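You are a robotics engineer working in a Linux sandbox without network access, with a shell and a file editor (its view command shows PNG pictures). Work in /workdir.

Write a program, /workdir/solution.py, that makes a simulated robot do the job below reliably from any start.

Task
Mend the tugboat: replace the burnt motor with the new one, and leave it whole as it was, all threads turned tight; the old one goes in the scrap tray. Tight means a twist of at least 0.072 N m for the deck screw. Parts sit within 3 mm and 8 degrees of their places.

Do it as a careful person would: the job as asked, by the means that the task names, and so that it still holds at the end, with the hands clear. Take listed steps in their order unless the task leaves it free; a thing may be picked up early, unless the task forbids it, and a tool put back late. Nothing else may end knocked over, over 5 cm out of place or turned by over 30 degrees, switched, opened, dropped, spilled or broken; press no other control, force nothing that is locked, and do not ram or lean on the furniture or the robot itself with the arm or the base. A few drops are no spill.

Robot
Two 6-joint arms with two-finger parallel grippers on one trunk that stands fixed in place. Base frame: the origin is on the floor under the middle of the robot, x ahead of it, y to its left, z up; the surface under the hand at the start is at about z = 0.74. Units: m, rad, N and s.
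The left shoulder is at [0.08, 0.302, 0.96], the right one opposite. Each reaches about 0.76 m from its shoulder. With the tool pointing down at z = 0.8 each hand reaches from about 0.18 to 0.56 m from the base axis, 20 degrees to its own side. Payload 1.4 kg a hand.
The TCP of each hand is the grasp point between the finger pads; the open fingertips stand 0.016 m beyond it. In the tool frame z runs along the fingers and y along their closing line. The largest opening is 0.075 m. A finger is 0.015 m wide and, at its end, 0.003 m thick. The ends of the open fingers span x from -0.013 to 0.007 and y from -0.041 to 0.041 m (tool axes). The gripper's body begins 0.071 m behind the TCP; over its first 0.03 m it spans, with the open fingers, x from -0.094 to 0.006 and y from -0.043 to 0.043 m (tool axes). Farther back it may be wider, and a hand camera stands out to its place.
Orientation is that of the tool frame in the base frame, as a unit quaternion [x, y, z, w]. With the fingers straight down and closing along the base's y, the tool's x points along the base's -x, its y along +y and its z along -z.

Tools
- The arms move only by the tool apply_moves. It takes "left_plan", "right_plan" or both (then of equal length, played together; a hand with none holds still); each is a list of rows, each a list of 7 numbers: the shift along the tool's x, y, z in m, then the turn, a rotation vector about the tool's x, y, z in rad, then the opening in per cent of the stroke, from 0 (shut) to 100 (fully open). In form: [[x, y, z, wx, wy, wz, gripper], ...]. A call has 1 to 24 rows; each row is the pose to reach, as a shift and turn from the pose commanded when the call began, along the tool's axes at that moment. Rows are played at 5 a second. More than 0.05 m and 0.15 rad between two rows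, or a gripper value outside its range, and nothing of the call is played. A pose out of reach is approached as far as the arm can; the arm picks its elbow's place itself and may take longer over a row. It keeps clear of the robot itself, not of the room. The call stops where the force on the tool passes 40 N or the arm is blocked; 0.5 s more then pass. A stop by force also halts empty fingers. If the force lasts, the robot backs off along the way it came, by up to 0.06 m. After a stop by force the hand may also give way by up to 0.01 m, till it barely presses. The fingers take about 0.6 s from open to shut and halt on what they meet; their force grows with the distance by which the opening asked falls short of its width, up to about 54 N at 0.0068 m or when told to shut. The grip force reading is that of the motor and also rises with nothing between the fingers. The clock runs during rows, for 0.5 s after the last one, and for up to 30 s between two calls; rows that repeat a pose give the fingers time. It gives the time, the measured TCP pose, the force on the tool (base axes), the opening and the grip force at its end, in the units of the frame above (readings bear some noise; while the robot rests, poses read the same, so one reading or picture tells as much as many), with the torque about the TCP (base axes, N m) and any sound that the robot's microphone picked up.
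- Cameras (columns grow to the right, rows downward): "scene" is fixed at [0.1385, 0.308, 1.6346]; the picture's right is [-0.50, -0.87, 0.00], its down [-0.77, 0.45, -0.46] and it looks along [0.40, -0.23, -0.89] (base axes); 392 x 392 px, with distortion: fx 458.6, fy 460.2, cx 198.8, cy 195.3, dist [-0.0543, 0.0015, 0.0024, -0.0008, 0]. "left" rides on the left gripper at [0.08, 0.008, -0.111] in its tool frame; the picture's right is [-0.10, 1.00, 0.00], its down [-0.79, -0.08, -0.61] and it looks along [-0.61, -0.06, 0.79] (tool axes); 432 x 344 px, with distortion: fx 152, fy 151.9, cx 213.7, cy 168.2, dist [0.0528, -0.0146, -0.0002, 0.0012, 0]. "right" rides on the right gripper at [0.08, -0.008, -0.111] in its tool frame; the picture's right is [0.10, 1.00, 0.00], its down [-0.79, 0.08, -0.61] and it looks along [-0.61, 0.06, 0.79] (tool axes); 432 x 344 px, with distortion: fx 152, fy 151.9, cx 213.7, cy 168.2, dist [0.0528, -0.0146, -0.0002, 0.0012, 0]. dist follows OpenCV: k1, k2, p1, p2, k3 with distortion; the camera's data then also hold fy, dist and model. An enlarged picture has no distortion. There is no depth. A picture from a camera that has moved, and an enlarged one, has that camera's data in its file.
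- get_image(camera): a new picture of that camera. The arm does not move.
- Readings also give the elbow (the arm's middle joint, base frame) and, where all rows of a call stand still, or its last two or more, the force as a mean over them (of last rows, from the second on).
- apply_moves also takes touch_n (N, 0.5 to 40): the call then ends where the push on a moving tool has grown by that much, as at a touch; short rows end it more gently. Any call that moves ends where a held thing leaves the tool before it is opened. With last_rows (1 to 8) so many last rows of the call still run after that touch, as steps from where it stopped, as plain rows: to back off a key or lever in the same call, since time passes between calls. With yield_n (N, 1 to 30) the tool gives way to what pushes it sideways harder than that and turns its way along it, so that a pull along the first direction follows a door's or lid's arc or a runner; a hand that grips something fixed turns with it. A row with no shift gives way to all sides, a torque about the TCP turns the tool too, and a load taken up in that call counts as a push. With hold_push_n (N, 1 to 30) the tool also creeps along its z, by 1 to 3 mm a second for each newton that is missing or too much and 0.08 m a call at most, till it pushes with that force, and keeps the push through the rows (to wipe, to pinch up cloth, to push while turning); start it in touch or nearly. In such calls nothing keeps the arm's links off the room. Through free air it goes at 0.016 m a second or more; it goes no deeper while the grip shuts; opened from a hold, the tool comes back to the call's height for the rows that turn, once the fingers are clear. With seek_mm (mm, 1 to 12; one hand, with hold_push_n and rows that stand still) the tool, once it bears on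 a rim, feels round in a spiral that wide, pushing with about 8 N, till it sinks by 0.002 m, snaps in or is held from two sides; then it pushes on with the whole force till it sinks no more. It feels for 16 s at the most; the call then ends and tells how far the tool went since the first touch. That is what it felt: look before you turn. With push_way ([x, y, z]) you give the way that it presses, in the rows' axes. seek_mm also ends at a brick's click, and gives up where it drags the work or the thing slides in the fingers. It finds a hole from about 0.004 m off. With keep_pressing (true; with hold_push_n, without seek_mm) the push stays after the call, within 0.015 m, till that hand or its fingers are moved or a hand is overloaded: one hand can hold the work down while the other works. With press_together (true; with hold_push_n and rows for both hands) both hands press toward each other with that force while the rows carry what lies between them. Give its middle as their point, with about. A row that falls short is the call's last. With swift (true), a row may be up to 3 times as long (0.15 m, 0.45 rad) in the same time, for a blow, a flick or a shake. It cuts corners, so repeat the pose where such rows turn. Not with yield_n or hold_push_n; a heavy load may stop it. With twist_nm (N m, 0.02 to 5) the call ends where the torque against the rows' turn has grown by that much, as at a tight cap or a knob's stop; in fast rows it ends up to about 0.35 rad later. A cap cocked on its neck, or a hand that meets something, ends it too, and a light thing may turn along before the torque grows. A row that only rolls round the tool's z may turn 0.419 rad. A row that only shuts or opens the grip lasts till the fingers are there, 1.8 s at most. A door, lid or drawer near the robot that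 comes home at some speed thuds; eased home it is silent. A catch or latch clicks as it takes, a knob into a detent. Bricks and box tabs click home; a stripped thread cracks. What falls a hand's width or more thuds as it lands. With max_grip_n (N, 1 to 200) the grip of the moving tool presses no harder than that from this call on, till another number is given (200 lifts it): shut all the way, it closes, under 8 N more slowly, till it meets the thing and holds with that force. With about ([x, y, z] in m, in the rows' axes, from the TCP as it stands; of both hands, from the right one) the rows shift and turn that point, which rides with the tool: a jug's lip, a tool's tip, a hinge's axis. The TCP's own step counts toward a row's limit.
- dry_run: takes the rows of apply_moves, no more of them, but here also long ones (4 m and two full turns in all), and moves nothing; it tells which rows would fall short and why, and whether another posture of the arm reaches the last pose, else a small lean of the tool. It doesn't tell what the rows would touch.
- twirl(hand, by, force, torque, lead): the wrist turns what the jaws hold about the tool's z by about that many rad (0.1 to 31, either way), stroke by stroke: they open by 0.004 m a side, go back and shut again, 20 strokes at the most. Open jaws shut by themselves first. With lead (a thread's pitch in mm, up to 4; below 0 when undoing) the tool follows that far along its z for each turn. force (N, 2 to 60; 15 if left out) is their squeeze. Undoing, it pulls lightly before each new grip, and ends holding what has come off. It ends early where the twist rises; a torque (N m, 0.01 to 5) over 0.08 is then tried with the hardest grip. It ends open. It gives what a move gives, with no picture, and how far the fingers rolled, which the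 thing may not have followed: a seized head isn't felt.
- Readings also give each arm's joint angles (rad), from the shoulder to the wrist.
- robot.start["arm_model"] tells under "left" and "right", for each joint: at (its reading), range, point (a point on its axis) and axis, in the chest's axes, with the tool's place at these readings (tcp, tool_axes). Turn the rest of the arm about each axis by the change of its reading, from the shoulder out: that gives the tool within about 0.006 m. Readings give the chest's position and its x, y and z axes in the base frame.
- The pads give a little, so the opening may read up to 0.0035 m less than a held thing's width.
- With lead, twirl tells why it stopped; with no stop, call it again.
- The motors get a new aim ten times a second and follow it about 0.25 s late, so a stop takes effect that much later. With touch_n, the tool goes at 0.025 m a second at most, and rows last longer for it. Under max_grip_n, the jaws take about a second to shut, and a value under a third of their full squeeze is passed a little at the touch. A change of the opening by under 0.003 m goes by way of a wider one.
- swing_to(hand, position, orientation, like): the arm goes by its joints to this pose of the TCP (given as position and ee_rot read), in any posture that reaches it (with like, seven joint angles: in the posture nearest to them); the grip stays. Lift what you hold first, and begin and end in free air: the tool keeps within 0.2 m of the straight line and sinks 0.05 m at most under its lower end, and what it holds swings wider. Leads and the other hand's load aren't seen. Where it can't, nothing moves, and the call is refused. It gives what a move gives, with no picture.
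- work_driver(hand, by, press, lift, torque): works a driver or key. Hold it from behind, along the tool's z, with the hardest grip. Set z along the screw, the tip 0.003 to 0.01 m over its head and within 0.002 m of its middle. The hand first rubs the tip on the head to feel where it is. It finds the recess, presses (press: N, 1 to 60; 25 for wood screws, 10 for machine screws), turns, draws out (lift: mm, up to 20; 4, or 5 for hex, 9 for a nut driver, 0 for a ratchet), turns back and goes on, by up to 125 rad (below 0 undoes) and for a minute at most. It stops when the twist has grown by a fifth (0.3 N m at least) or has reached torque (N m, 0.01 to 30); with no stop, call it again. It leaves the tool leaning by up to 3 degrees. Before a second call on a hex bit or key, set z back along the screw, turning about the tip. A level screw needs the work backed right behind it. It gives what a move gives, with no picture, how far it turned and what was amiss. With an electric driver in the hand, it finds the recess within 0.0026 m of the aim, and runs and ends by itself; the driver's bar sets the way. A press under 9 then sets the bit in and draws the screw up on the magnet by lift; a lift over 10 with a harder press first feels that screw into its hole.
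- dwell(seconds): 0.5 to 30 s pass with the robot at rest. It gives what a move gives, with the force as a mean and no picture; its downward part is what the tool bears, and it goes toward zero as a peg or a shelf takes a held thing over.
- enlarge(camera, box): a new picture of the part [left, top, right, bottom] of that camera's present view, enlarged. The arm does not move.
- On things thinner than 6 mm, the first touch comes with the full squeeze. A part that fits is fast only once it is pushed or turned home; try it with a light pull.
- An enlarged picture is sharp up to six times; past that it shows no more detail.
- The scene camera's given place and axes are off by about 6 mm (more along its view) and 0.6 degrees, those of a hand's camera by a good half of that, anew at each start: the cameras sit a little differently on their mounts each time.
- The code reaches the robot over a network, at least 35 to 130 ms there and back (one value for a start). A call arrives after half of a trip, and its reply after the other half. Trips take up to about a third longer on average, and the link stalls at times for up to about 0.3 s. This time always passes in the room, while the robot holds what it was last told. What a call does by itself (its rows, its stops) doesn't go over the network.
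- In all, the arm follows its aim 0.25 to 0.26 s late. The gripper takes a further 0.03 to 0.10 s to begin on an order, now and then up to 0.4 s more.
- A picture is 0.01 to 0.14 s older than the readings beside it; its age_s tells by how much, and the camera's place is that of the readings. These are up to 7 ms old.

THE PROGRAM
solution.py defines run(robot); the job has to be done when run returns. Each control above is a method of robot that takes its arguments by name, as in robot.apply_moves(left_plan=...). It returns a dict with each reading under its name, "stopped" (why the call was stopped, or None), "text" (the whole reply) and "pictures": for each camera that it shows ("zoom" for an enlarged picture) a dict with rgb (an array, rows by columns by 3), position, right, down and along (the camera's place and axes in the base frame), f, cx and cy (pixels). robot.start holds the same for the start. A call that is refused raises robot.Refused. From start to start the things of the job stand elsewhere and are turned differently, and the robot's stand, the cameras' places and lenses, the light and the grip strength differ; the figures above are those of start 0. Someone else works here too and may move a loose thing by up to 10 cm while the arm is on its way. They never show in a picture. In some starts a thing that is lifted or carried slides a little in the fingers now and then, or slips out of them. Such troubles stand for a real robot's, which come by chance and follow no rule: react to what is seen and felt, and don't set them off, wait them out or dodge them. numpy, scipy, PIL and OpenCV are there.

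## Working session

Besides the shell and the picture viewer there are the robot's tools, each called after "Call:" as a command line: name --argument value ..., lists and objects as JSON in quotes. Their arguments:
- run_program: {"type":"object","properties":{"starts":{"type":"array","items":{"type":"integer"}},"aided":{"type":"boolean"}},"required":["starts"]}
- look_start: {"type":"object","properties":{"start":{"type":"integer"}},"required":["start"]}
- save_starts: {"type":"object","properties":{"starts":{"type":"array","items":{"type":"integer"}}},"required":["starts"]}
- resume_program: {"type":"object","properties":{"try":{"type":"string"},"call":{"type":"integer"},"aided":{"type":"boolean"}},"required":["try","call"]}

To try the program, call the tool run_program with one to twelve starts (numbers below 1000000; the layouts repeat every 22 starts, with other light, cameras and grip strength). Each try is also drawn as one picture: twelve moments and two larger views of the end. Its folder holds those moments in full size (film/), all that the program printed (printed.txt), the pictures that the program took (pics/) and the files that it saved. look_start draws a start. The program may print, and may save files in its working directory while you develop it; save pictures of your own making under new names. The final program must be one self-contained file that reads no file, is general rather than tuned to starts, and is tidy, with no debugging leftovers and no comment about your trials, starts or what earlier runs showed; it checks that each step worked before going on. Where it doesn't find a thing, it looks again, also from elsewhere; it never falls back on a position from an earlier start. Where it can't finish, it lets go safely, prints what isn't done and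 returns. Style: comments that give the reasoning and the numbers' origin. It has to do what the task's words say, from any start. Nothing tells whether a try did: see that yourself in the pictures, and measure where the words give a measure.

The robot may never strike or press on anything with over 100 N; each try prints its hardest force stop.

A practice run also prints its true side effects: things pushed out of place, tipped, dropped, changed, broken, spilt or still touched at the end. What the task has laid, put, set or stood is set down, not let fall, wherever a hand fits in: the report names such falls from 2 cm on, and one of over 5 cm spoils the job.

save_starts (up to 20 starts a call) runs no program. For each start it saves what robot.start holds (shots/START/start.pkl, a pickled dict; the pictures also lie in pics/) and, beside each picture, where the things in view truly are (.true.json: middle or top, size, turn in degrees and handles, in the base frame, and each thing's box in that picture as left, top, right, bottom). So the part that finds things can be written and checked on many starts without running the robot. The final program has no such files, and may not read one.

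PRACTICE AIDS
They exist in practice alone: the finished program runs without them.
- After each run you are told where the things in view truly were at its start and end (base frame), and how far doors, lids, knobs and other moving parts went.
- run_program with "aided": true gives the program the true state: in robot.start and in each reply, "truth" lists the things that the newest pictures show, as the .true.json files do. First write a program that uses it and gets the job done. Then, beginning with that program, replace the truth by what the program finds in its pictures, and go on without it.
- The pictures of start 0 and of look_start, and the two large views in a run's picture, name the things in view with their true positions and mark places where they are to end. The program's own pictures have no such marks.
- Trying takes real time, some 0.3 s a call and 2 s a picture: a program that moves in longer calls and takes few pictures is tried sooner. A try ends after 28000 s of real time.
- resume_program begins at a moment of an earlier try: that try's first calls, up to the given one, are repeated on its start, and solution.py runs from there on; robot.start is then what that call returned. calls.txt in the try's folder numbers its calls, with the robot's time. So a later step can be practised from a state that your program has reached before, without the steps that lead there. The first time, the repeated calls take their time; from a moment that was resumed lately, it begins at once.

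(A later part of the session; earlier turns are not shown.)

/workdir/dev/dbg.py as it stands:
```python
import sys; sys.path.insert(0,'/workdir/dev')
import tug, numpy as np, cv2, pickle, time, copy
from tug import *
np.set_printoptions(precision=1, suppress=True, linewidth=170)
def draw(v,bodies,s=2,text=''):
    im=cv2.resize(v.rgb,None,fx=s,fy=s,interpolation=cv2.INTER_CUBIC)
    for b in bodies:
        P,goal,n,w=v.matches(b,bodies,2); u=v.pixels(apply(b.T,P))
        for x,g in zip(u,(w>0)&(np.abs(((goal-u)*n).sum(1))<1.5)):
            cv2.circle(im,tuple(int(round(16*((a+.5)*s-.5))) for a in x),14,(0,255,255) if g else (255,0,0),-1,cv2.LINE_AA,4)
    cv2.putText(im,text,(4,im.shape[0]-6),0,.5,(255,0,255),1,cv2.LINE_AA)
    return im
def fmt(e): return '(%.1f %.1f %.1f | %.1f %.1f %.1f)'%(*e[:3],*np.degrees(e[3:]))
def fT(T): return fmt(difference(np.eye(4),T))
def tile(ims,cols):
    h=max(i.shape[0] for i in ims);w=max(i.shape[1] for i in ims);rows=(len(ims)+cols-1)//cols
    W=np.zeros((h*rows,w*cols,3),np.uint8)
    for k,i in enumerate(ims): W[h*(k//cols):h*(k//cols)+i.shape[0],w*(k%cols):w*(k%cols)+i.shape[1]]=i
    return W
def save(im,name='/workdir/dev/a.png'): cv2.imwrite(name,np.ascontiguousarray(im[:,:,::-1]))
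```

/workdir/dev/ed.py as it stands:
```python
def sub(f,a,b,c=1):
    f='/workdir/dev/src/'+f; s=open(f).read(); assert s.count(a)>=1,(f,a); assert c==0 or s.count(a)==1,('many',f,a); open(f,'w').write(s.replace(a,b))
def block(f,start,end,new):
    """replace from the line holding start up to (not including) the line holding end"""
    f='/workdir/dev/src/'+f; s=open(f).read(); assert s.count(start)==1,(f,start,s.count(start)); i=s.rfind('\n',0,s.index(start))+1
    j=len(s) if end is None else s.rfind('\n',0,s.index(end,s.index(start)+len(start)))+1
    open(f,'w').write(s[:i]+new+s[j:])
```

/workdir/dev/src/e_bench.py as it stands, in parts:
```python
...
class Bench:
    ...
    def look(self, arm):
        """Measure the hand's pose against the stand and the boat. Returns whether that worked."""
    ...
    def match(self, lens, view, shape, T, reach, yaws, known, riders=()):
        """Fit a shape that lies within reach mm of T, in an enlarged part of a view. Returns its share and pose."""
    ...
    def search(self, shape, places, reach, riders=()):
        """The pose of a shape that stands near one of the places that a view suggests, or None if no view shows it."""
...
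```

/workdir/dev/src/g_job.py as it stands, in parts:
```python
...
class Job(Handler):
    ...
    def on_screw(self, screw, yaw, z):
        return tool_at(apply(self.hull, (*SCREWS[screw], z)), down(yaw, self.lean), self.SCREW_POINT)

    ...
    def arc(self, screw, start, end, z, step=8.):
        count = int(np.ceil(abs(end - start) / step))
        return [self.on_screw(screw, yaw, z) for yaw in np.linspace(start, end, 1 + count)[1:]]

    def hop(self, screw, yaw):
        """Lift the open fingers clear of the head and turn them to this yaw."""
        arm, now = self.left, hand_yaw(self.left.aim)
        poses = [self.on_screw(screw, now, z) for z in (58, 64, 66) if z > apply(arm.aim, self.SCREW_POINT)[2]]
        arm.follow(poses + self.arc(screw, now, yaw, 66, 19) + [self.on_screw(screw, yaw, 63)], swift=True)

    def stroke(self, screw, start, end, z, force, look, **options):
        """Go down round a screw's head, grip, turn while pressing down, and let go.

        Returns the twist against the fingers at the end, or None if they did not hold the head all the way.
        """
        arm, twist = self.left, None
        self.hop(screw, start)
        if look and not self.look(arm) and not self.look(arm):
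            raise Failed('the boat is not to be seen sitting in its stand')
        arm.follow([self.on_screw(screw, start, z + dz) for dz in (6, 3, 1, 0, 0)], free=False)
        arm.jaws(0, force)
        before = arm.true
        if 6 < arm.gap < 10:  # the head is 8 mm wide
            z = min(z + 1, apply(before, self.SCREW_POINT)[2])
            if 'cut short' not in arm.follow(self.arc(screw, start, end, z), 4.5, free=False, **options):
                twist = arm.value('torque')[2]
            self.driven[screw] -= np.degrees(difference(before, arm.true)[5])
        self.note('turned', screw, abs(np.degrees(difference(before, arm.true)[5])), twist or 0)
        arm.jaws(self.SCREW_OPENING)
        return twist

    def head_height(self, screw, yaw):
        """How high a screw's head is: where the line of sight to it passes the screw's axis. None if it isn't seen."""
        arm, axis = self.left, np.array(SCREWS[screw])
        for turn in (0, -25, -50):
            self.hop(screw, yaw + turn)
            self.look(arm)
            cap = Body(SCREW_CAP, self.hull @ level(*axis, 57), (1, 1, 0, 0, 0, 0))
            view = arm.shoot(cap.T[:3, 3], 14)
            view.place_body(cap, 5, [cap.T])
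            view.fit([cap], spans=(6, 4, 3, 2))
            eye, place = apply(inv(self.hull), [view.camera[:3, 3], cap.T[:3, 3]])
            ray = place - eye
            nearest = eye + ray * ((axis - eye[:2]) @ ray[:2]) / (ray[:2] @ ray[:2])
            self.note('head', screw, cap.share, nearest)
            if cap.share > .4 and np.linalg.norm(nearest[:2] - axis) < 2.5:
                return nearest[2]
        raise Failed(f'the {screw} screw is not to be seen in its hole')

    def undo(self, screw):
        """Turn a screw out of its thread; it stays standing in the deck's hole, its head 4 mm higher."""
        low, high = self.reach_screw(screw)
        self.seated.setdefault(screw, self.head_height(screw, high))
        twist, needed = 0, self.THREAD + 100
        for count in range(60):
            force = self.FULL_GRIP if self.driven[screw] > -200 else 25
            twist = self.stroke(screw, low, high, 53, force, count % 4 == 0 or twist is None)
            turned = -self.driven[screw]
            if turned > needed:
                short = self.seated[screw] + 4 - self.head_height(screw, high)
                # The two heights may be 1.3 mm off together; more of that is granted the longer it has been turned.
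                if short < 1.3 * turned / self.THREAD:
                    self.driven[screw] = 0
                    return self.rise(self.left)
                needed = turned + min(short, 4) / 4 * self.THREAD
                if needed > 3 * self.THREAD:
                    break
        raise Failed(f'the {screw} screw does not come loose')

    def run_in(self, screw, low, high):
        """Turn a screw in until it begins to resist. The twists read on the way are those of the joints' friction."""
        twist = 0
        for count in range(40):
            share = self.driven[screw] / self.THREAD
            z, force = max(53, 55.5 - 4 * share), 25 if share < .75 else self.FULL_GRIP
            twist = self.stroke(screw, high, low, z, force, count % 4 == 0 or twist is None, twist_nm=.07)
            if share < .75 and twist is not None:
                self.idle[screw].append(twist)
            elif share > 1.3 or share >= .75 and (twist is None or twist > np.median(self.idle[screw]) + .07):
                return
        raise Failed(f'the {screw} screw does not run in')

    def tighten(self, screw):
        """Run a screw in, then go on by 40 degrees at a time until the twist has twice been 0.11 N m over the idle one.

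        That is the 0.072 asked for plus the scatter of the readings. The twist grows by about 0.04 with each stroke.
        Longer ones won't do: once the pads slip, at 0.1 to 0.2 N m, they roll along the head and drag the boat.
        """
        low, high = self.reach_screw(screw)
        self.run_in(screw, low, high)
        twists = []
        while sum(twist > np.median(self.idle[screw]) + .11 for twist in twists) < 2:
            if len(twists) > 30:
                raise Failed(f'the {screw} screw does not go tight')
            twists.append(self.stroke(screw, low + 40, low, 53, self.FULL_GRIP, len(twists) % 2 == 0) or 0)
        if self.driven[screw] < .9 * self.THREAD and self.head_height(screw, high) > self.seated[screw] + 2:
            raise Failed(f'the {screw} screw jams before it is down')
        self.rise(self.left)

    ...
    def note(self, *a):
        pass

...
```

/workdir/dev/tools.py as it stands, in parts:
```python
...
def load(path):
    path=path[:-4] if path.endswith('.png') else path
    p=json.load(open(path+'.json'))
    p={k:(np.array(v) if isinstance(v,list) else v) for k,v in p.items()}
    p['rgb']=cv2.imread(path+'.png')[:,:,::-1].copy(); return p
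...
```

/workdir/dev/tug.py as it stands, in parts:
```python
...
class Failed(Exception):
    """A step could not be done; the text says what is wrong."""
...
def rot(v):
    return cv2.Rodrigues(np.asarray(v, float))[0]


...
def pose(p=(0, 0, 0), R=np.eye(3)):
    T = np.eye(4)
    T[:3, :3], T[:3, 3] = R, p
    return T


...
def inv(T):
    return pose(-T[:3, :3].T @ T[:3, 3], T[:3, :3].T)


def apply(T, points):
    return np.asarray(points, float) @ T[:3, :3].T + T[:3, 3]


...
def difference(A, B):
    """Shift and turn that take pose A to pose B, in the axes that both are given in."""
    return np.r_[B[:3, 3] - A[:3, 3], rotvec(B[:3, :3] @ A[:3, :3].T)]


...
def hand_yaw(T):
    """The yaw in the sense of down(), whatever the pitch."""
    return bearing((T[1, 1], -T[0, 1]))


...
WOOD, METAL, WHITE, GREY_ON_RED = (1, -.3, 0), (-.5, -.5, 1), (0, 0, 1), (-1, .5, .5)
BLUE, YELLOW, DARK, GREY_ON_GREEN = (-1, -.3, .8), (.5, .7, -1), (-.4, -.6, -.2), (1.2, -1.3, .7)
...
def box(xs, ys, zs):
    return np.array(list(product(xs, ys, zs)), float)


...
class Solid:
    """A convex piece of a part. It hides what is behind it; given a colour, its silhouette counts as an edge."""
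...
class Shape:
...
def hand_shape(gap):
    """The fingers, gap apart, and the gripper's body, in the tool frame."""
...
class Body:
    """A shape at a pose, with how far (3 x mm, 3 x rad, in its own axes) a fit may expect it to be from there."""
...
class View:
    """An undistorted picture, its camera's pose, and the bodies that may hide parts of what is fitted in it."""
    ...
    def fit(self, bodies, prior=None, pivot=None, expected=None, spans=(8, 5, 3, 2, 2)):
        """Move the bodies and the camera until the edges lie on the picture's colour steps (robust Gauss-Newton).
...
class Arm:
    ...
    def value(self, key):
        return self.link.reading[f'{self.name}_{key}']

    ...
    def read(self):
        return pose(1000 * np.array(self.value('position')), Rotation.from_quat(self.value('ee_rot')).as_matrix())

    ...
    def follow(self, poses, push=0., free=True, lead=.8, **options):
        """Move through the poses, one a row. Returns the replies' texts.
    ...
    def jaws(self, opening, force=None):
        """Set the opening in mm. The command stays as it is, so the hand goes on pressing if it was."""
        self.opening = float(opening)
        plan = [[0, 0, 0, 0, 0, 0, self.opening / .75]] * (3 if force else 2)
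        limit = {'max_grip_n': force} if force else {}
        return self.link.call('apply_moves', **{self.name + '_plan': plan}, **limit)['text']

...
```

```bash
cd /workdir/dev; cat > tw.py <<'E'
import sys,re,glob
N=int(sys.argv[2]) if len(sys.argv)>2 else 8
for d in sorted(glob.glob(f'/workdir/runs/{sys.argv[1]}_start*'),key=lambda s:int(s.split('start')[1])):
    L=open(d+'/log.txt').read().split('\n'); step=0; R={}
    for i,l in enumerate(L):
        if l.startswith('====='): step=int(l.split()[1])
        m=re.search(r'NOTE turned (\w+) ([\d.]+) (-?[\d.]+)',l)
        if m and step in(10,11):
            for x in L[i+1:i+3]:
                k=re.search(r'T@\d+ deck screw \[(.*?)\] yaw (-?\d+)',x)
                if k and (float(k[1].split()[1])>20)==(m[1]=='aft'): R.setdefault(m[1],[]).append((int(k[2]),float(m[3]),float(m[2]),'S' if 'stopped' in L[i-1] else ''))
    for s,r in R.items():
        print(d.split('start')[1],s,len(r),' '.join(f'[{(a[0]-b[0]+30)%360-30}/{b[2]:.0f}{b[3]} {b[1]}]' for a,b in list(zip(r,r[1:]))[-N:]))
E
python3 tw.py 052 20; grep stopped ../runs/052_start33/log.txt
```

```text
33 aft 16 [148/148 0.08] [149/148 0.07] [150/148 0.12] [147/149 0.12] [150/148 0.06] [150/148 0.12] [150/148 0.09] [149/148 0.09] [150/149 0.09] [150/149 0.09] [148/148 0.12] [28/32S 0.0] [3/0 0.0] [37/38 0.25] [6/37 0.3]
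33 fore 16 [148/148 0.11] [149/148 0.12] [149/148 0.08] [149/148 0.14] [149/148 0.05] [150/150 0.09] [148/149 0.11] [149/149 0.1] [149/149 0.11] [149/150 0.09] [148/149 0.09] [30/29S 0.0] [29/38 0.16] [32/38 0.25] [28/37 0.26]
   #470 ! stopped in row 6 (left hand): the torque grew by the amount asked; the commanded pose is now the measured one
   #559 ! stopped in row 6 (left hand): the torque grew by the amount asked; the commanded pose is now the measured one
```

```bash
cd /workdir/runs/052_start33; awk '/#46[4-9]/{f=1} f' log.txt | grep -v "T@.*-3[0-9]\." | head -22 | cut -c1-190
```

```text
   #464 NOTE turned aft 148.32 0.12 left tip [ 7.1 68.2 54.2] off (-2.6 -0.4 -0.8 | -0.6 0.6 2.5) F [-9.1 -1.8  3.3] M [0.1, 0.0, 0.12] gap 7.5 ff 52.0
   T@463 deck screw [ 8. 71. 50.] yaw 60.0 tilt 0 [44. 55.]
   #465 jaws left tip [ 7.1 67.4 55.1] off (-2.5 -1.1 0.1 | -0.7 0.4 1.2) F [ 8.5 -0.5  3.1] M [0.06, 0.07, -0.03] gap 19.5 ff 0.0
      v5 44/45 127/134 cam (0.3 0.2 0.1 | 0.0 -0.1 0.0) body (-1.6 1.5 0.3 | -0.0 0.2 -0.6)
   #469 jaws left tip [ 8.8 75.8 55. ] off (-0.6 1.8 0.8 | 0.2 -0.1 1.0) F [ 6.9 -1.8  5. ] M [0.03, 0.14, 0.02] gap 7.5 ff 52.0
   #470 ! stopped in row 6 (left hand): the torque grew by the amount asked; the commanded pose is now the measured one
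   #470 NOTE turned aft 32.06 0 left tip [10.4 72.9 56. ] off (0.0 0.0 0.0 | 0.0 0.0 0.0) F [-7.7  2.  -1.3] M [0.04, -0.04, -0.07] gap 7.5 ff 51.6
   T@469 deck screw [ 8. 71. 50.] yaw 32.0 tilt 0 [44. 55.]
   #471 jaws left tip [ 9.9 72.5 55.8] off (-0.5 -0.4 -0.2 | -0.0 0.1 0.6) F [-1.   0.5  0. ] M [0.04, 0.01, 0.02] gap 19.5 ff 0.0
      v6 120/137 106/113 cam (0.9 -0.1 0.4 | 0.1 -0.3 -0.7) body (-0.1 1.4 0.2 | 0.0 0.2 1.3)
   #475 jaws left tip [11.4 69.2 58.3] off (1.8 -0.3 4.0 | -0.4 -0.2 0.3) F [-0.1 -0.8  8.9] M [0.05, 0.07, 0.04] gap 0.0 ff 40.6
   #475 NOTE turned aft 0.0 0 left tip [11.4 69.2 58.3] off (1.8 -0.3 4.0 | -0.4 -0.2 0.3) F [-0.1 -0.8  8.9] M [0.05, 0.07, 0.04] gap 0.0 ff 40.6
   T@474 deck screw [11. 70. 49.] yaw 29.0 tilt 0 [44. 55.]
   #476 jaws left tip [12.2 68.7 59.7] off (2.5 -0.8 5.4 | -0.5 -0.5 0.2) F [0.8 0.4 0.7] M [0.01, 0.0, 0.01] gap 20.1 ff 0.0
   #479 jaws left tip [ 9.5 68.6 55.2] off (0.1 -0.9 1.0 | -0.3 0.2 0.1) F [-9.1  0.1  3.7] M [-0.02, -0.06, 0.0] gap 7.5 ff 52.3
   #480 NOTE turned aft 38.42 0.25 left tip [ 9.5 69.7 55. ] off (1.7 0.9 -0.3 | 0.1 0.2 1.7) F [-8.2 -0.3  0.8] M [0.02, 0.0, 0.25] gap 7.5 ff 52.1
   T@479 deck screw [11. 69. 49.] yaw -8.0 tilt 0 [44. 55.]
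   #481 jaws left tip [ 8.2 69.3 55.7] off (0.5 0.5 0.5 | 0.0 0.2 0.5) F [ 2.1 -0.2  1.4] M [0.06, 0.03, -0.03] gap 20.4 ff 0.1
      v7 119/136 100/106 cam (0.4 1.5 -0.2 | 0.0 -0.0 0.5) body (-1.0 0.7 0.3 | 0.0 0.2 -1.8)
   #485 jaws left tip [11.6 68.2 55.5] off (-0.6 -0.2 1.2 | 0.2 0.0 -0.3) F [3.  0.5 3.7] M [0.02, 0.07, -0.05] gap 7.2 ff 52.2
   #486 NOTE turned aft 37.46 0.3 left tip [10.5 69.2 55. ] off (-0.1 1.5 -0.3 | 0.1 0.5 2.2) F [-7.6 -0.8  2.7] M [0.11, 0.0, 0.3] gap 7.5 ff 51.8
   T@485 deck screw [11. 69. 49.] yaw -14.0 tilt 0 [44. 55.]
```

```bash
cd /workdir/dev; python3 - <<'E'
from ed import *
block('g_job.py',"    def stroke(self, screw","    def head_height",'''    def straddle(self, screw, yaw, z, look):
        """Come down round a screw's head with the fingers open."""
        arm = self.left
        self.hop(screw, yaw)
        if look and not self.look(arm) and not self.look(arm):
            raise Failed('the boat is not to be seen sitting in its stand')
        arm.follow([self.on_screw(screw, yaw, z + dz) for dz in (6, 3, 1, 0, 0)], free=False)

    def stroke(self, screw, end, force, **options):
        """Grip a screw's head, turn to this yaw while pressing down, and let go.

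        Returns the twist against the fingers at the end, or None if they did not get there holding the head.
        """
        arm, twist = self.left, None
        arm.jaws(0, force)
        before = arm.true
        if 6 < arm.gap < 10:  # the head is 8 mm wide
            z = min(apply(arm.aim, self.SCREW_POINT)[2] + 1, apply(before, self.SCREW_POINT)[2])
            if 'cut short' not in arm.follow(self.arc(screw, hand_yaw(arm.aim), end, z), 4.5, free=False, **options):
                twist = arm.value('torque')[2]
            self.driven[screw] -= np.degrees(difference(before, arm.true)[5])
        self.note('turned', screw, abs(np.degrees(difference(before, arm.true)[5])), twist or 0)
        arm.jaws(self.SCREW_OPENING)
        return twist

''')
sub('g_job.py',"""            force = self.FULL_GRIP if self.driven[screw] > -200 else 25
            twist = self.stroke(screw, low, high, 53, force, count % 4 == 0 or twist is None)
""","""            self.straddle(screw, low, 53, count % 4 == 0 or twist is None)
            twist = self.stroke(screw, high, self.FULL_GRIP if self.driven[screw] > -200 else 25)
""")
sub('g_job.py',"""            z, force = max(53, 55.5 - 4 * share), 25 if share < .75 else self.FULL_GRIP
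            twist = self.stroke(screw, high, low, z, force, count % 4 == 0 or twist is None, twist_nm=.07)
""","""            self.straddle(screw, high, max(53, 55.5 - 4 * share), count % 4 == 0 or twist is None)
            twist = self.stroke(screw, low, 25 if share < .75 else self.FULL_GRIP, twist_nm=.07)
""")
sub('g_job.py',"""            twists.append(self.stroke(screw, low + 40, low, 53, self.FULL_GRIP, len(twists) % 2 == 0) or 0)
""","""            self.straddle(screw, low, 54, True)
            self.left.jaws(15)  # to pass inside the deck's rim
            self.left.follow(self.arc(screw, low, low + 40, 54) + [self.on_screw(screw, low + 40, 53)] * 2, free=False)
            twists.append(self.stroke(screw, low, self.FULL_GRIP) or 0)
""")
E
./build.sh; cat t_load.py
```

```text
from dbg import *
import re,glob,collections
def cases(pat='/workdir/runs/042_*'):
    for d in sorted(glob.glob(pat)):
        L=open(d+'/log.txt').read().split('\n')
        for i,l in enumerate(L):
            if 'check_load' in l and l.startswith('#'):
                j=i+1; v=int(re.match(r'\s+v(\d+)',L[j]).group(1))
                while re.match(r'\s+v\d+',L[j]): j+=1
                x=[float(a) for a in re.findall(r'-?\d+\.\d',L[j])]; T=inv(pose(x[:3],rot(np.radians(x[3:]))))
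                name=[m.group(1) for y in L[j+1:j+4] for m in [re.match(r'\s+T@\d+ ([a-z ]+) \[',y)] if m and 'hull' not in y][0]
                name={'boat deck':'deck','motor clip':'clip'}.get(name,name)
                rgb,f,c,cam,Ts=pickle.load(open(f'{d}/v{v:03d}.pkl','rb'))
                yield d[-7:],v,name,T,Ts[0],(dict(rgb=rgb,f=f,cx=c[0],cy=c[1]),cam)
def check(view,shape,T):
    best,load=.45,None
    for tilts in ((),(0,),(.12,.24,.36),(-.12,-.24,-.36)):
        body=Body(shape,T,(1.5,1.5,1.5,.04,.04,.06))
        if tilts: view.place_body(body,12,[tool_at(TIP+sink*UP,rot([0,tilt,0]))@T for tilt in tilts for sink in(-1,2,5,8,11)])
        view.fit([body],spans=(14,9,6,4,3,2))
        if body.share>best and abs(body.T[1,3]-T[1,3])<3: best,load=body.share+.08,body.T
        if best>.9: break
    return load,best-.08
if __name__=='__main__':
    rng=np.random.default_rng(0); R=collections.defaultdict(list); t0=time.time()
    for k,(d,v,name,T,T1,(pic,cam)) in enumerate(cases()):
        if k%2: continue
        view=View(pic,cam,[Body(hand_shape(GRIPS[name][0].width),np.eye(4))])
        for size in (.3,1):
            s=size*np.array([rng.uniform(-8,8),0,rng.uniform(-1,8)]); tilt=size*rng.uniform(-.26,.26)
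            A=inv(tool_at(TIP+s,rot([0,tilt,0])))@T1
            L,share=check(view,SHAPES[name],A)
            R[name,size].append('X' if L is None else '%.0f/%.0f'%miss(L,T1))
    for k,v in sorted(R.items()): print(k,' '.join(v))
    print(time.time()-t0)
```

```bash
cd /workdir/dev; cat > t_load.py <<'E'
from dbg import *
import re,glob,collections
def num(s): return [float(a) for a in re.findall(r'-?\d+\.?\d*',s)]
def cases(pat='/workdir/runs/049_*'):
    """yield tag, name, taken pose, true tilt, view, gap"""
    for d in sorted(glob.glob(pat)):
        L=open(d+'/log.txt').read().split('\n')
        for i,l in enumerate(L):
            if 'check_load' in l and l.startswith('#'):
                j=i+1; v=int(re.match(r'\s+v(\d+)',L[j]).group(1))
                while re.match(r'\s+v\d+',L[j]): j+=1
                m=re.search(r'NOTE load ([a-z ]+) ([\d.]+) \((.*?)\)',L[j]); name=m[1]; ch=np.array(num(m[3])); ch[3:]=np.radians(ch[3:])
                x=num(L[j+1]); T=inv(pose(x[:3],rot(np.radians(x[3:])))); taken=pose(T[:3,3]-ch[:3],rot(ch[3:]).T@T[:3,:3])
                rgb,f,c,cam,Ts=pickle.load(open(f'{d}/v{v:03d}.pkl','rb'))
                gap={'wheelhouse':39.2,'clip':26.4,'deck':19.4}.get(name,19 if abs(taken[1,0])>.7 else 36.5)
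                yield f'{d[-11:]}/v{v}',name,taken,ch,View(dict(rgb=rgb,f=f,cx=c[0],cy=c[1]),cam,[Body(hand_shape(gap),np.eye(4))])
E
cat > t.py <<'E'
from t_load import *
W=Shape(solids=[Solid(box((-20, 20), (-27, 27), (31.5, 33)), BLUE, 2.5),Solid(box((-18, 18), (-25, 25), (0, 31)),WHITE,2.5)])
C=[c for c in cases() if c[1]=='wheelhouse']; print(len(C)); ims=[]
for tag,name,T,ch,v in [C[i] for i in (0,1,2,3,12,14,15,28,30,34,35,38)]:
    b=Body(W,T,(1.2,1.2,2.5,.04,.04,.06)); v.fit([b],spans=(14,9,6,4,3,2)); ims.append(draw(v,[b],1,f'{tag[-12:]} {b.share:.2f} '+fmt(difference(T,b.T))))
save(tile(ims,4))
E
python3 t.py
```

```text
55
```

View /workdir/dev/a.png

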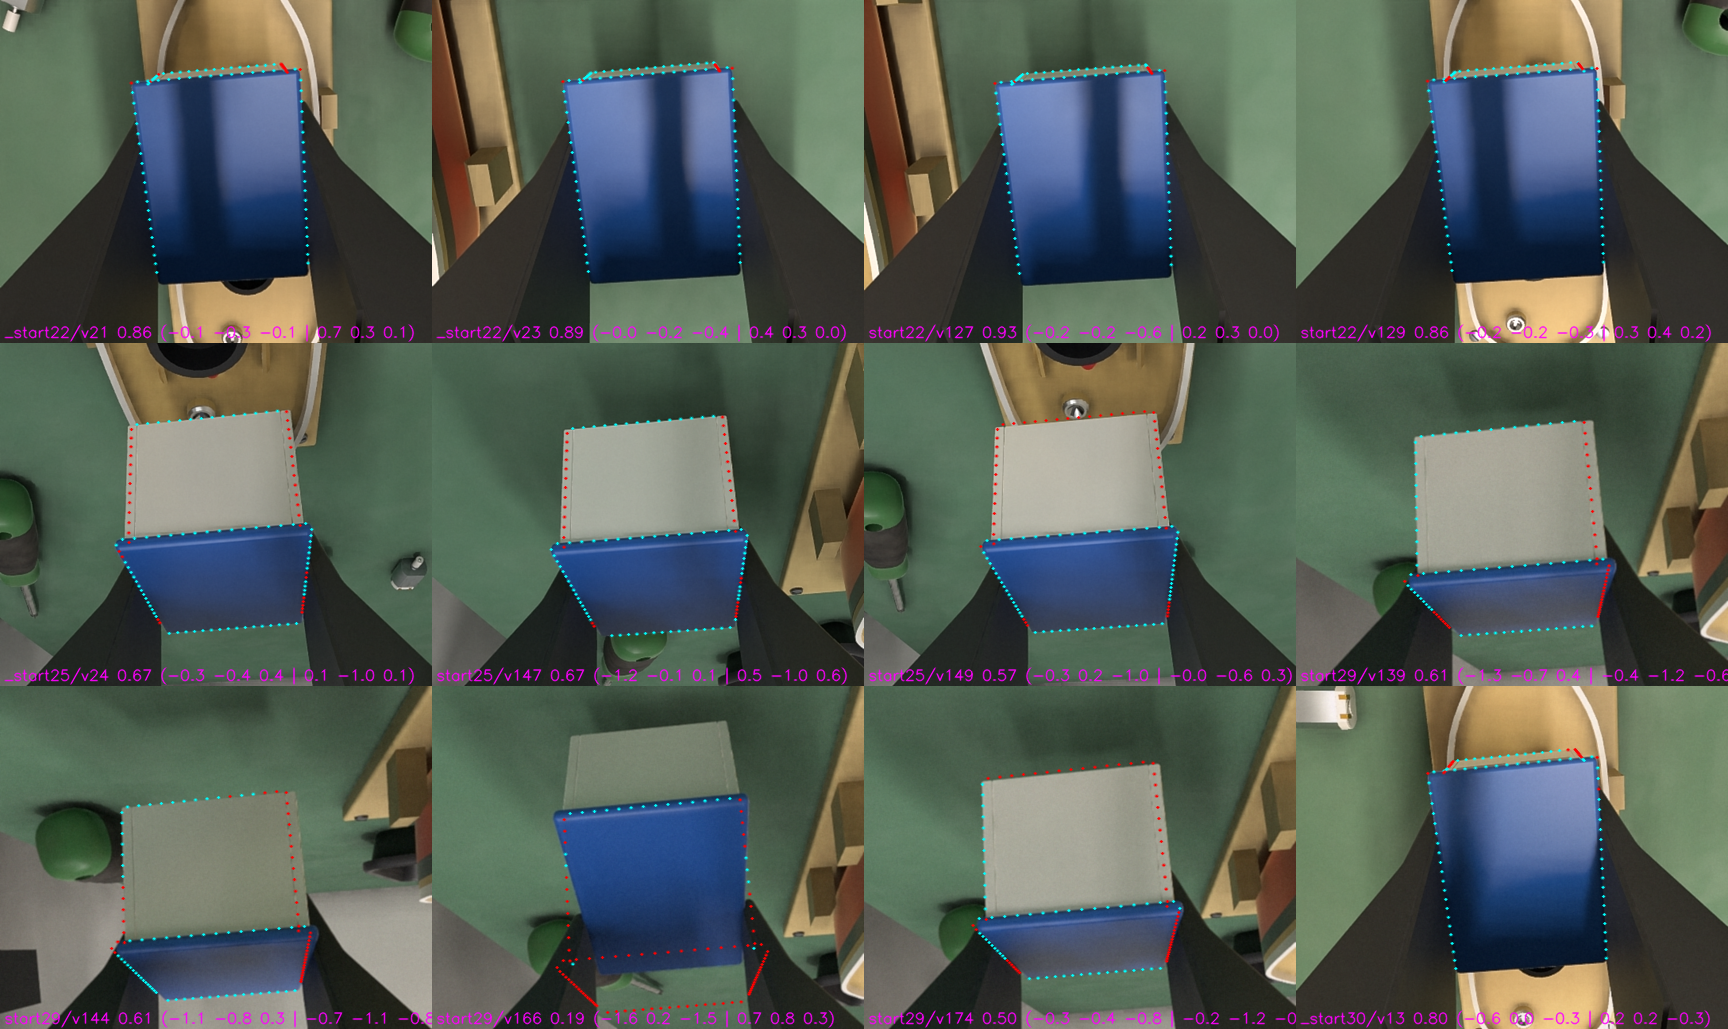

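```bash
cd /workdir/dev; wc -l src/*; cat src/a_geometry* src/b_shapes*
```

```text
  121 src/a_geometry.py
  181 src/b_shapes.py
  206 src/c_vision.py
  288 src/d_arm.py
  275 src/e_bench.py
  354 src/f_parts.py
  261 src/g_job.py
   12 src/h_run.py
 1698 total
"""Replace the burnt motor of the toy tugboat.

The left hand does the work and the right one holds the hull down while snap fits are pulled. The screwdriver stays
where it is: upright it would need the hand some 0.2 m above the boat, where the arm does not reach that far, and the
screw heads stand proud enough for the fingers. The loosened screws stay in their holes and travel with the deck.

Lengths are in mm. Places are given in the stand's frame: origin on the table under the middle of the boat, y towards
the stern, z up. The joint readings are several mm and degrees off, so each hand keeps measuring its true pose by
fitting the edges of the stand and the boat in its own pictures. The parts' sizes were measured in such pictures.
"""
from collections import namedtuple
from itertools import product

import cv2
import numpy as np
from scipy.interpolate import CubicSpline
from scipy.optimize import least_squares
from scipy.spatial import ConvexHull
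from scipy.spatial.transform import Rotation


class Failed(Exception):
    """A step could not be done; the text says what is wrong."""


class Slipped(Failed):
    """A part has left the fingers."""


# ---------------------------------------------------------------------------------------------------------- geometry

UP = np.array([0., 0., 1.])
TIP = np.array([0., 0., 15.5])  # middle of the fingertips' ends, in the tool frame
WRIST = np.array([-44., 0., -166.])  # where the last two joints' axes meet


def unit(v):
    return v / (np.linalg.norm(v, axis=-1, keepdims=True) + 1e-12)


def rot(v):
    return cv2.Rodrigues(np.asarray(v, float))[0]


def rotvec(R):
    return Rotation.from_matrix(R[:3, :3]).as_rotvec()


def pose(p=(0, 0, 0), R=np.eye(3)):
    T = np.eye(4)
    T[:3, :3], T[:3, 3] = R, p
    return T


def level(x=0., y=0., z=0., yaw=0.):
    """Pose of an upright thing; yaw in degrees."""
    return pose((x, y, z), rot(UP * np.radians(yaw)))


def heading(T):
    """Yaw of an upright thing, in degrees."""
    return bearing(T[:2, 0])


def inv(T):
    return pose(-T[:3, :3].T @ T[:3, 3], T[:3, :3].T)


def apply(T, points):
    return np.asarray(points, float) @ T[:3, :3].T + T[:3, 3]


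def bearing(way):
    return np.degrees(np.arctan2(way[1], way[0]))


def raised(T, dz):
    return level(z=dz) @ T


def difference(A, B):
    """Shift and turn that take pose A to pose B, in the axes that both are given in."""
    return np.r_[B[:3, 3] - A[:3, 3], rotvec(B[:3, :3] @ A[:3, :3].T)]


def nudged(T, change):
    return pose(T[:3, 3] + change[:3], rot(change[3:]) @ T[:3, :3])


def between(A, B, step, turn=0.1, count=1):
    """At least count poses on the straight way from A (left out) to B, at most step mm and turn rad apart."""
    change = difference(A, B)
    n = int(np.ceil(max(1, count, np.linalg.norm(change[:3]) / step, np.linalg.norm(change[3:]) / turn)))
    return [nudged(A, change * k / n) for k in range(1, n + 1)]


def down(yaw=0., pitch=0., roll=0.):
    """Tool axes with the fingers down, in degrees. At yaw 0 they close along y and the camera is on the robot's side.

    Pitch leans the hand towards its camera and keeps the pads upright; roll leans it along the closing line.
    """
    yaw, pitch, roll = np.radians([yaw, pitch, roll])
    return rot(UP * yaw) @ np.diag([-1., 1., -1.]) @ rot([0, -pitch, 0]) @ rot([roll, 0, 0])


def hand_yaw(T):
    """The yaw in the sense of down(), whatever the pitch."""
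    return bearing((T[1, 1], -T[0, 1]))


def tool_at(place, R, point=TIP):
    """The tool pose with axes R that puts a point of the tool at this place."""
    return pose(np.asarray(place, float) - R @ point, R)


def miss(A, B):
    """How far apart two poses are, in mm and degrees."""
    change = difference(A, B)
    return np.linalg.norm(change[:3]), np.degrees(np.linalg.norm(change[3:]))


# ------------------------------------------------------------------------------------------------ shapes of the parts
# An edge point is a row of 12 numbers: its place, the direction along the edge, the direction out of the part, and
# weights on red, green and blue whose sum drops from the part to what lies beside it.

WOOD, METAL, WHITE, GREY_ON_RED = (1, -.3, 0), (-.5, -.5, 1), (0, 0, 1), (-1, .5, .5)
BLUE, YELLOW, DARK, GREY_ON_GREEN = (-1, -.3, .8), (.5, .7, -1), (-.4, -.6, -.2), (1.2, -1.3, .7)


def edge(places, along, out, colour):
    return np.hstack([np.broadcast_to(np.asarray(a, float), np.shape(places)) for a in (places, along, out, colour)])


def loop(corners, step):
    """Evenly spaced points round a closed polygon, and the direction of the side that each lies on."""
    sides = np.roll(corners, -1, 0) - corners
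    ends = np.cumsum(np.linalg.norm(sides, axis=1))
    n = max(8, int(ends[-1] / step))
    s = (np.arange(n) + .5) / n * ends[-1]
    k = np.searchsorted(ends, s)
    along = unit(sides[k])
    return corners[k] + sides[k] - along * (ends[k] - s)[:, None], along


def contour(corners, colour, step=3., inward=False):
    """Edge round a level polygon, given anticlockwise."""
    places, along = loop(corners, step)
    return edge(places, along, np.cross(along, UP) * (-1 if inward else 1), colour)


def circle(x, y, z, radius, n=24):
    a = np.arange(n) * 2 * np.pi / n
    return np.c_[x + radius * np.cos(a), y + radius * np.sin(a), np.full(n, z)]


def oblong(half_x, half_y, z):
    return np.array([[half_x, -half_y, z], [half_x, half_y, z], [-half_x, half_y, z], [-half_x, -half_y, z]], float)


def rounded(half_x, half_y, z, radius):
    arcs = circle(0, 0, z, radius, 20) @ rot(UP * np.pi / 20)
    return arcs + np.sign(arcs) * [half_x - radius, half_y - radius, 0]


def box(xs, ys, zs):
    return np.array(list(product(xs, ys, zs)), float)


def post(x, y, radius, bottom, top):
    return np.r_[circle(x, y, bottom, radius), circle(x, y, top, radius)]


def gunwale(z, offset=0.):
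    """The boat's outline seen from above: the middle of its 2.4 mm wide rim, moved outward by offset."""
    y = [-88, -84.5, -75.5, -65.5, -55, -48, -40, -30, 0, 30, 55, 65.5, 70.5, 75.5, 80.5, 84.5, 86.5, 88]
    x = [0, 5.1, 11.6, 17.8, 23.5, 26, 27.6, 28.5, 29.1, 29.1, 28.8, 27.9, 26.7, 24, 19.1, 13.6, 9.1, 0]
    knots = np.c_[x + [-a for a in x[-2::-1]], y + y[-2::-1]]
    s = np.r_[0, np.cumsum(np.linalg.norm(np.diff(knots, axis=0), axis=1))]
    spline = CubicSpline(s, knots, bc_type='periodic')
    s = np.linspace(0, s[-1], 96, endpoint=False)
    return np.c_[spline(s) + offset * unit(spline(s, 1))[:, ::-1] * [1, -1], np.full(len(s), z)]


class Solid:
    """A convex piece of a part. It hides what is behind it; given a colour, its silhouette counts as an edge."""

    def __init__(self, corners, colour=None, step=1.5):
        hull = ConvexHull(corners)
        self.corners, self.planes = corners[hull.vertices], np.unique(hull.equations.round(3), axis=0)
        self.colour, self.step = colour, step

    def crossing(self, points, eye, grow):
        """Where the lines from the points (0) to the eye (1) enter the solid, and whether they meet it at all."""
        slope = (eye - points) @ self.planes[:, :3].T + 1e-9
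        s = (grow - points @ self.planes[:, :3].T - self.planes[:, 3]) / slope
        enter = np.where(slope < 0, s, -np.inf).max(1)
        return enter, enter < np.where(slope > 0, s, np.inf).min(1)

    def silhouette(self, eye):
        rays = self.corners - eye
        axes = np.linalg.svd(rays.mean(0)[None])[2]
        picture = 1000 * rays @ axes[1:].T / (rays @ axes[:1].T)
        places, along = loop(self.corners[cv2.convexHull(picture.astype('f4'), returnPoints=False)[:, 0]], self.step)
        out = unit(np.cross(along, places - eye))
        out *= np.sign(((places - self.corners.mean(0)) * out).sum(1))[:, None]
        return edge(places, along, out, self.colour)


class Shape:
    def __init__(self, edges=(), solids=()):
        self.fixed, self.solids = np.vstack([np.zeros((0, 12)), *edges]), list(solids)
        self.corners = np.vstack([self.fixed[:, :3]] + [s.corners for s in self.solids])

    def edges(self, eye):
        found = [self.fixed]
        for solid in self.solids:
            if solid.colour:
                e = solid.silhouette(eye)
                for other in self.solids:  # where two pieces of one colour overlap, no edge shows
                    if other is not solid and other.colour == solid.colour:
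                        e = e[~other.crossing(e[:, :3] + .8 * e[:, 6:9], eye, 0)[1]]
                found.append(e)
        return np.vstack(found)

    def hides(self, points, eye, grow):
        hidden = np.zeros(len(points), bool)
        for solid in self.solids:
            enter, met = solid.crossing(points, eye, grow)
            hidden |= met & (enter > 0) & (enter < 1)
        return hidden


def motor_shape(new):
    """Origin in the middle of the body, shaft along y: a 20 mm can with flats 15 mm apart, a cap and a coupling.

    The burnt motor is dark all over. The new one's round sides mirror the mat, so only its top and white ends count.
    """
    def along_y(section, *ys):
        return np.vstack([np.c_[section[:, 0], np.full(len(section), y), section[:, 1]] for y in ys])
    section = circle(0, 0, 0, 9.8, 36).clip([-10, -7.5, 0], [10, 7.5, 0])
    top, ends = contour(oblong(6.6, 10.5, 7.5) + (0, 2, 0), GREY_ON_GREEN, 1.5), WHITE if new else None
    return Shape([top[top[:, 1] > -8]] if new else [],
                 [Solid(along_y(section, -12.5, -8.5), ends), Solid(along_y(circle(0, 0, 0, 2.5), 16, 24.5), ends, 1.),
                  Solid(along_y(section, -12.5, 12.5), None if new else (-1, -.6, 0))])


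def hand_shape(gap):
    """The fingers, gap apart, and the gripper's body, in the tool frame."""
    def line(a, b, out, n, start, end):
        return edge(a + np.linspace(start, end, n)[:, None] * (b - a), unit(b - a), out, DARK)
    edges, solids = [], [Solid(box((-94, 8), (-gap / 2 - 32, gap / 2 + 32), (-110, -48)))]
    for side in (1, -1):
        back, front = (np.array(p) * [1, side, 1] + [0, side * gap / 2, 0] for p in (
            [[6, 2.8, 15.5], [6, 7.6, -11.3], [6, 12.8, -24], [6, 30, -50]],
            [[6, 0, 15.5], [-6.4, 0, 15.5], [-26.9, .5, -9], [-70, 0, -50], [6, 0, -50]]))
        edges += [line(back[0], back[1], (0, side, 0), 14, .1, .9), line(back[1], back[2], (0, side, 0), 14, .1, 1),
                  line(front[0], back[0], UP, 4, .3, .6), line(front[0], front[1], (0, -side, 0), 8, .25, .85),
                  line(front[1], front[2], (0, -side, 0), 14, .15, 1)]
        solids.append(Solid(np.r_[back[[0, 1, 3]], front]))
    return Shape(edges, solids)


def hand_points(gap):
    """The corners of the fingers, the gripper's body, the camera and the wrist, in the tool frame."""
    fingers = [(x, side * (gap / 2 + thick * k), z) for k in (0, 1) for side in (1, -1) for x, thick, z in (
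        (6, 3, 15.5), (-6, 3, 15.5), (6, 5, 3), (-16, 5, 3), (6, 8, -10), (-27, 8, -10), (6, 15, -30),
        (-38, 11, -20), (-49, 15, -30), (-60, 22, -40), (6, 30, -50), (-70, 30, -50))]
    return np.r_[fingers, box(np.linspace(-100, 12, 5), np.linspace(-50, 50, 5), (-66, -110)),
                 box((60, 78, 94), (-24, 0, 24), (-108, -135)), box((-95, 10), (-50, 50), (-170, -240))]


SCREWS = {'aft': (9, 70), 'fore': (-5, -35)}
FUNNEL = (0, 22)
STAND = Shape([contour(oblong(42, 116, 8), WOOD, 4)]
              + [contour(circle(x, y, 8.5, 3.4), METAL, 1.7) for x, y in product((-34, 34), (-109, 109))],
              [Solid(box((-42, 42), (-116, 116), (0, 8)))])
HULL_BODY = Solid(np.r_[gunwale(48, 1.2)[::3], gunwale(8)[::3] * [.9, .87, 1]])
CLOSED_HULL = Shape(solids=[HULL_BODY])
OPEN_HULL = Shape([contour(gunwale(48, -1.2), GREY_ON_RED, 4, inward=True)]
                  + [contour(circle(x, y, 48, 5.4), (0, 1, -.5), 2) for x, y in SCREWS.values()],
                  [HULL_BODY, Solid(post(0, -12, 2.5, 48, 63))])
# The other parts have their origins on their undersides; HOME says where these lie in the hull.
DECK = Shape([contour(gunwale(12, 1.2), WHITE, 5), contour(gunwale(12, -1.2), WHITE, 5, inward=True)],
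             [Solid(np.r_[gunwale(4, 1.2)[::3], gunwale(7, 1.2)[::3]]), Solid(box((-20, 20), (-50, 50), (0, 4))),
              Solid(post(*FUNNEL, 10, 7, 34)), Solid(post(*FUNNEL, 10, 34, 42), (-1, 0, 0), 2)])
WHEELHOUSE = Shape(solids=[Solid(box((-20, 20), (-27, 27), (31.5, 33)), BLUE, 2.5),
                           Solid(box((-18, 18), (-25, 25), (0, 31)))])
CLIP = Shape(solids=[Solid(box(xs, (-5, 5), zs), YELLOW)
                     for xs, zs in (((-13.4, 13.4), (15.5, 18)), ((-13.4, -10.6), (0, 16)), ((10.6, 13.4), (0, 16)))])
NEW_MOTOR, BURNT_MOTOR = motor_shape(True), motor_shape(False)
SCREW_CAP = Shape(solids=[Solid(np.r_[circle(0, 0, -1.4, 4.4), circle(0, 0, 0, 3.5)], METAL, 1.)])
# The tray's outer wall mirrors the mat, so only its rim counts.
TRAY = Shape(solids=[Solid(np.r_[rounded(60.5, 50.5, 19, 21), rounded(60.5, 50.5, 22.5, 21),
                                 rounded(58.5, 48.5, 24.5, 19)], (1, -1.7, .7), 4),
                     Solid(np.r_[rounded(56, 46, 19, 17), rounded(52, 43, 0, 15)])])
TRAY_FLOOR = oblong(48, 38, 4)
SHAPES = {'deck': DECK, 'wheelhouse': WHEELHOUSE, 'clip': CLIP, 'new motor': NEW_MOTOR, 'burnt motor': BURNT_MOTOR,
          'scrap tray': TRAY}
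HOME = {'deck': level(0, 0, 44), 'wheelhouse': level(0, -22, 51), 'clip': level(0, 30, 24),
        'new motor': level(0, 28.5, 31.5), 'burnt motor': level(0, 28.5, 31.5)}
```

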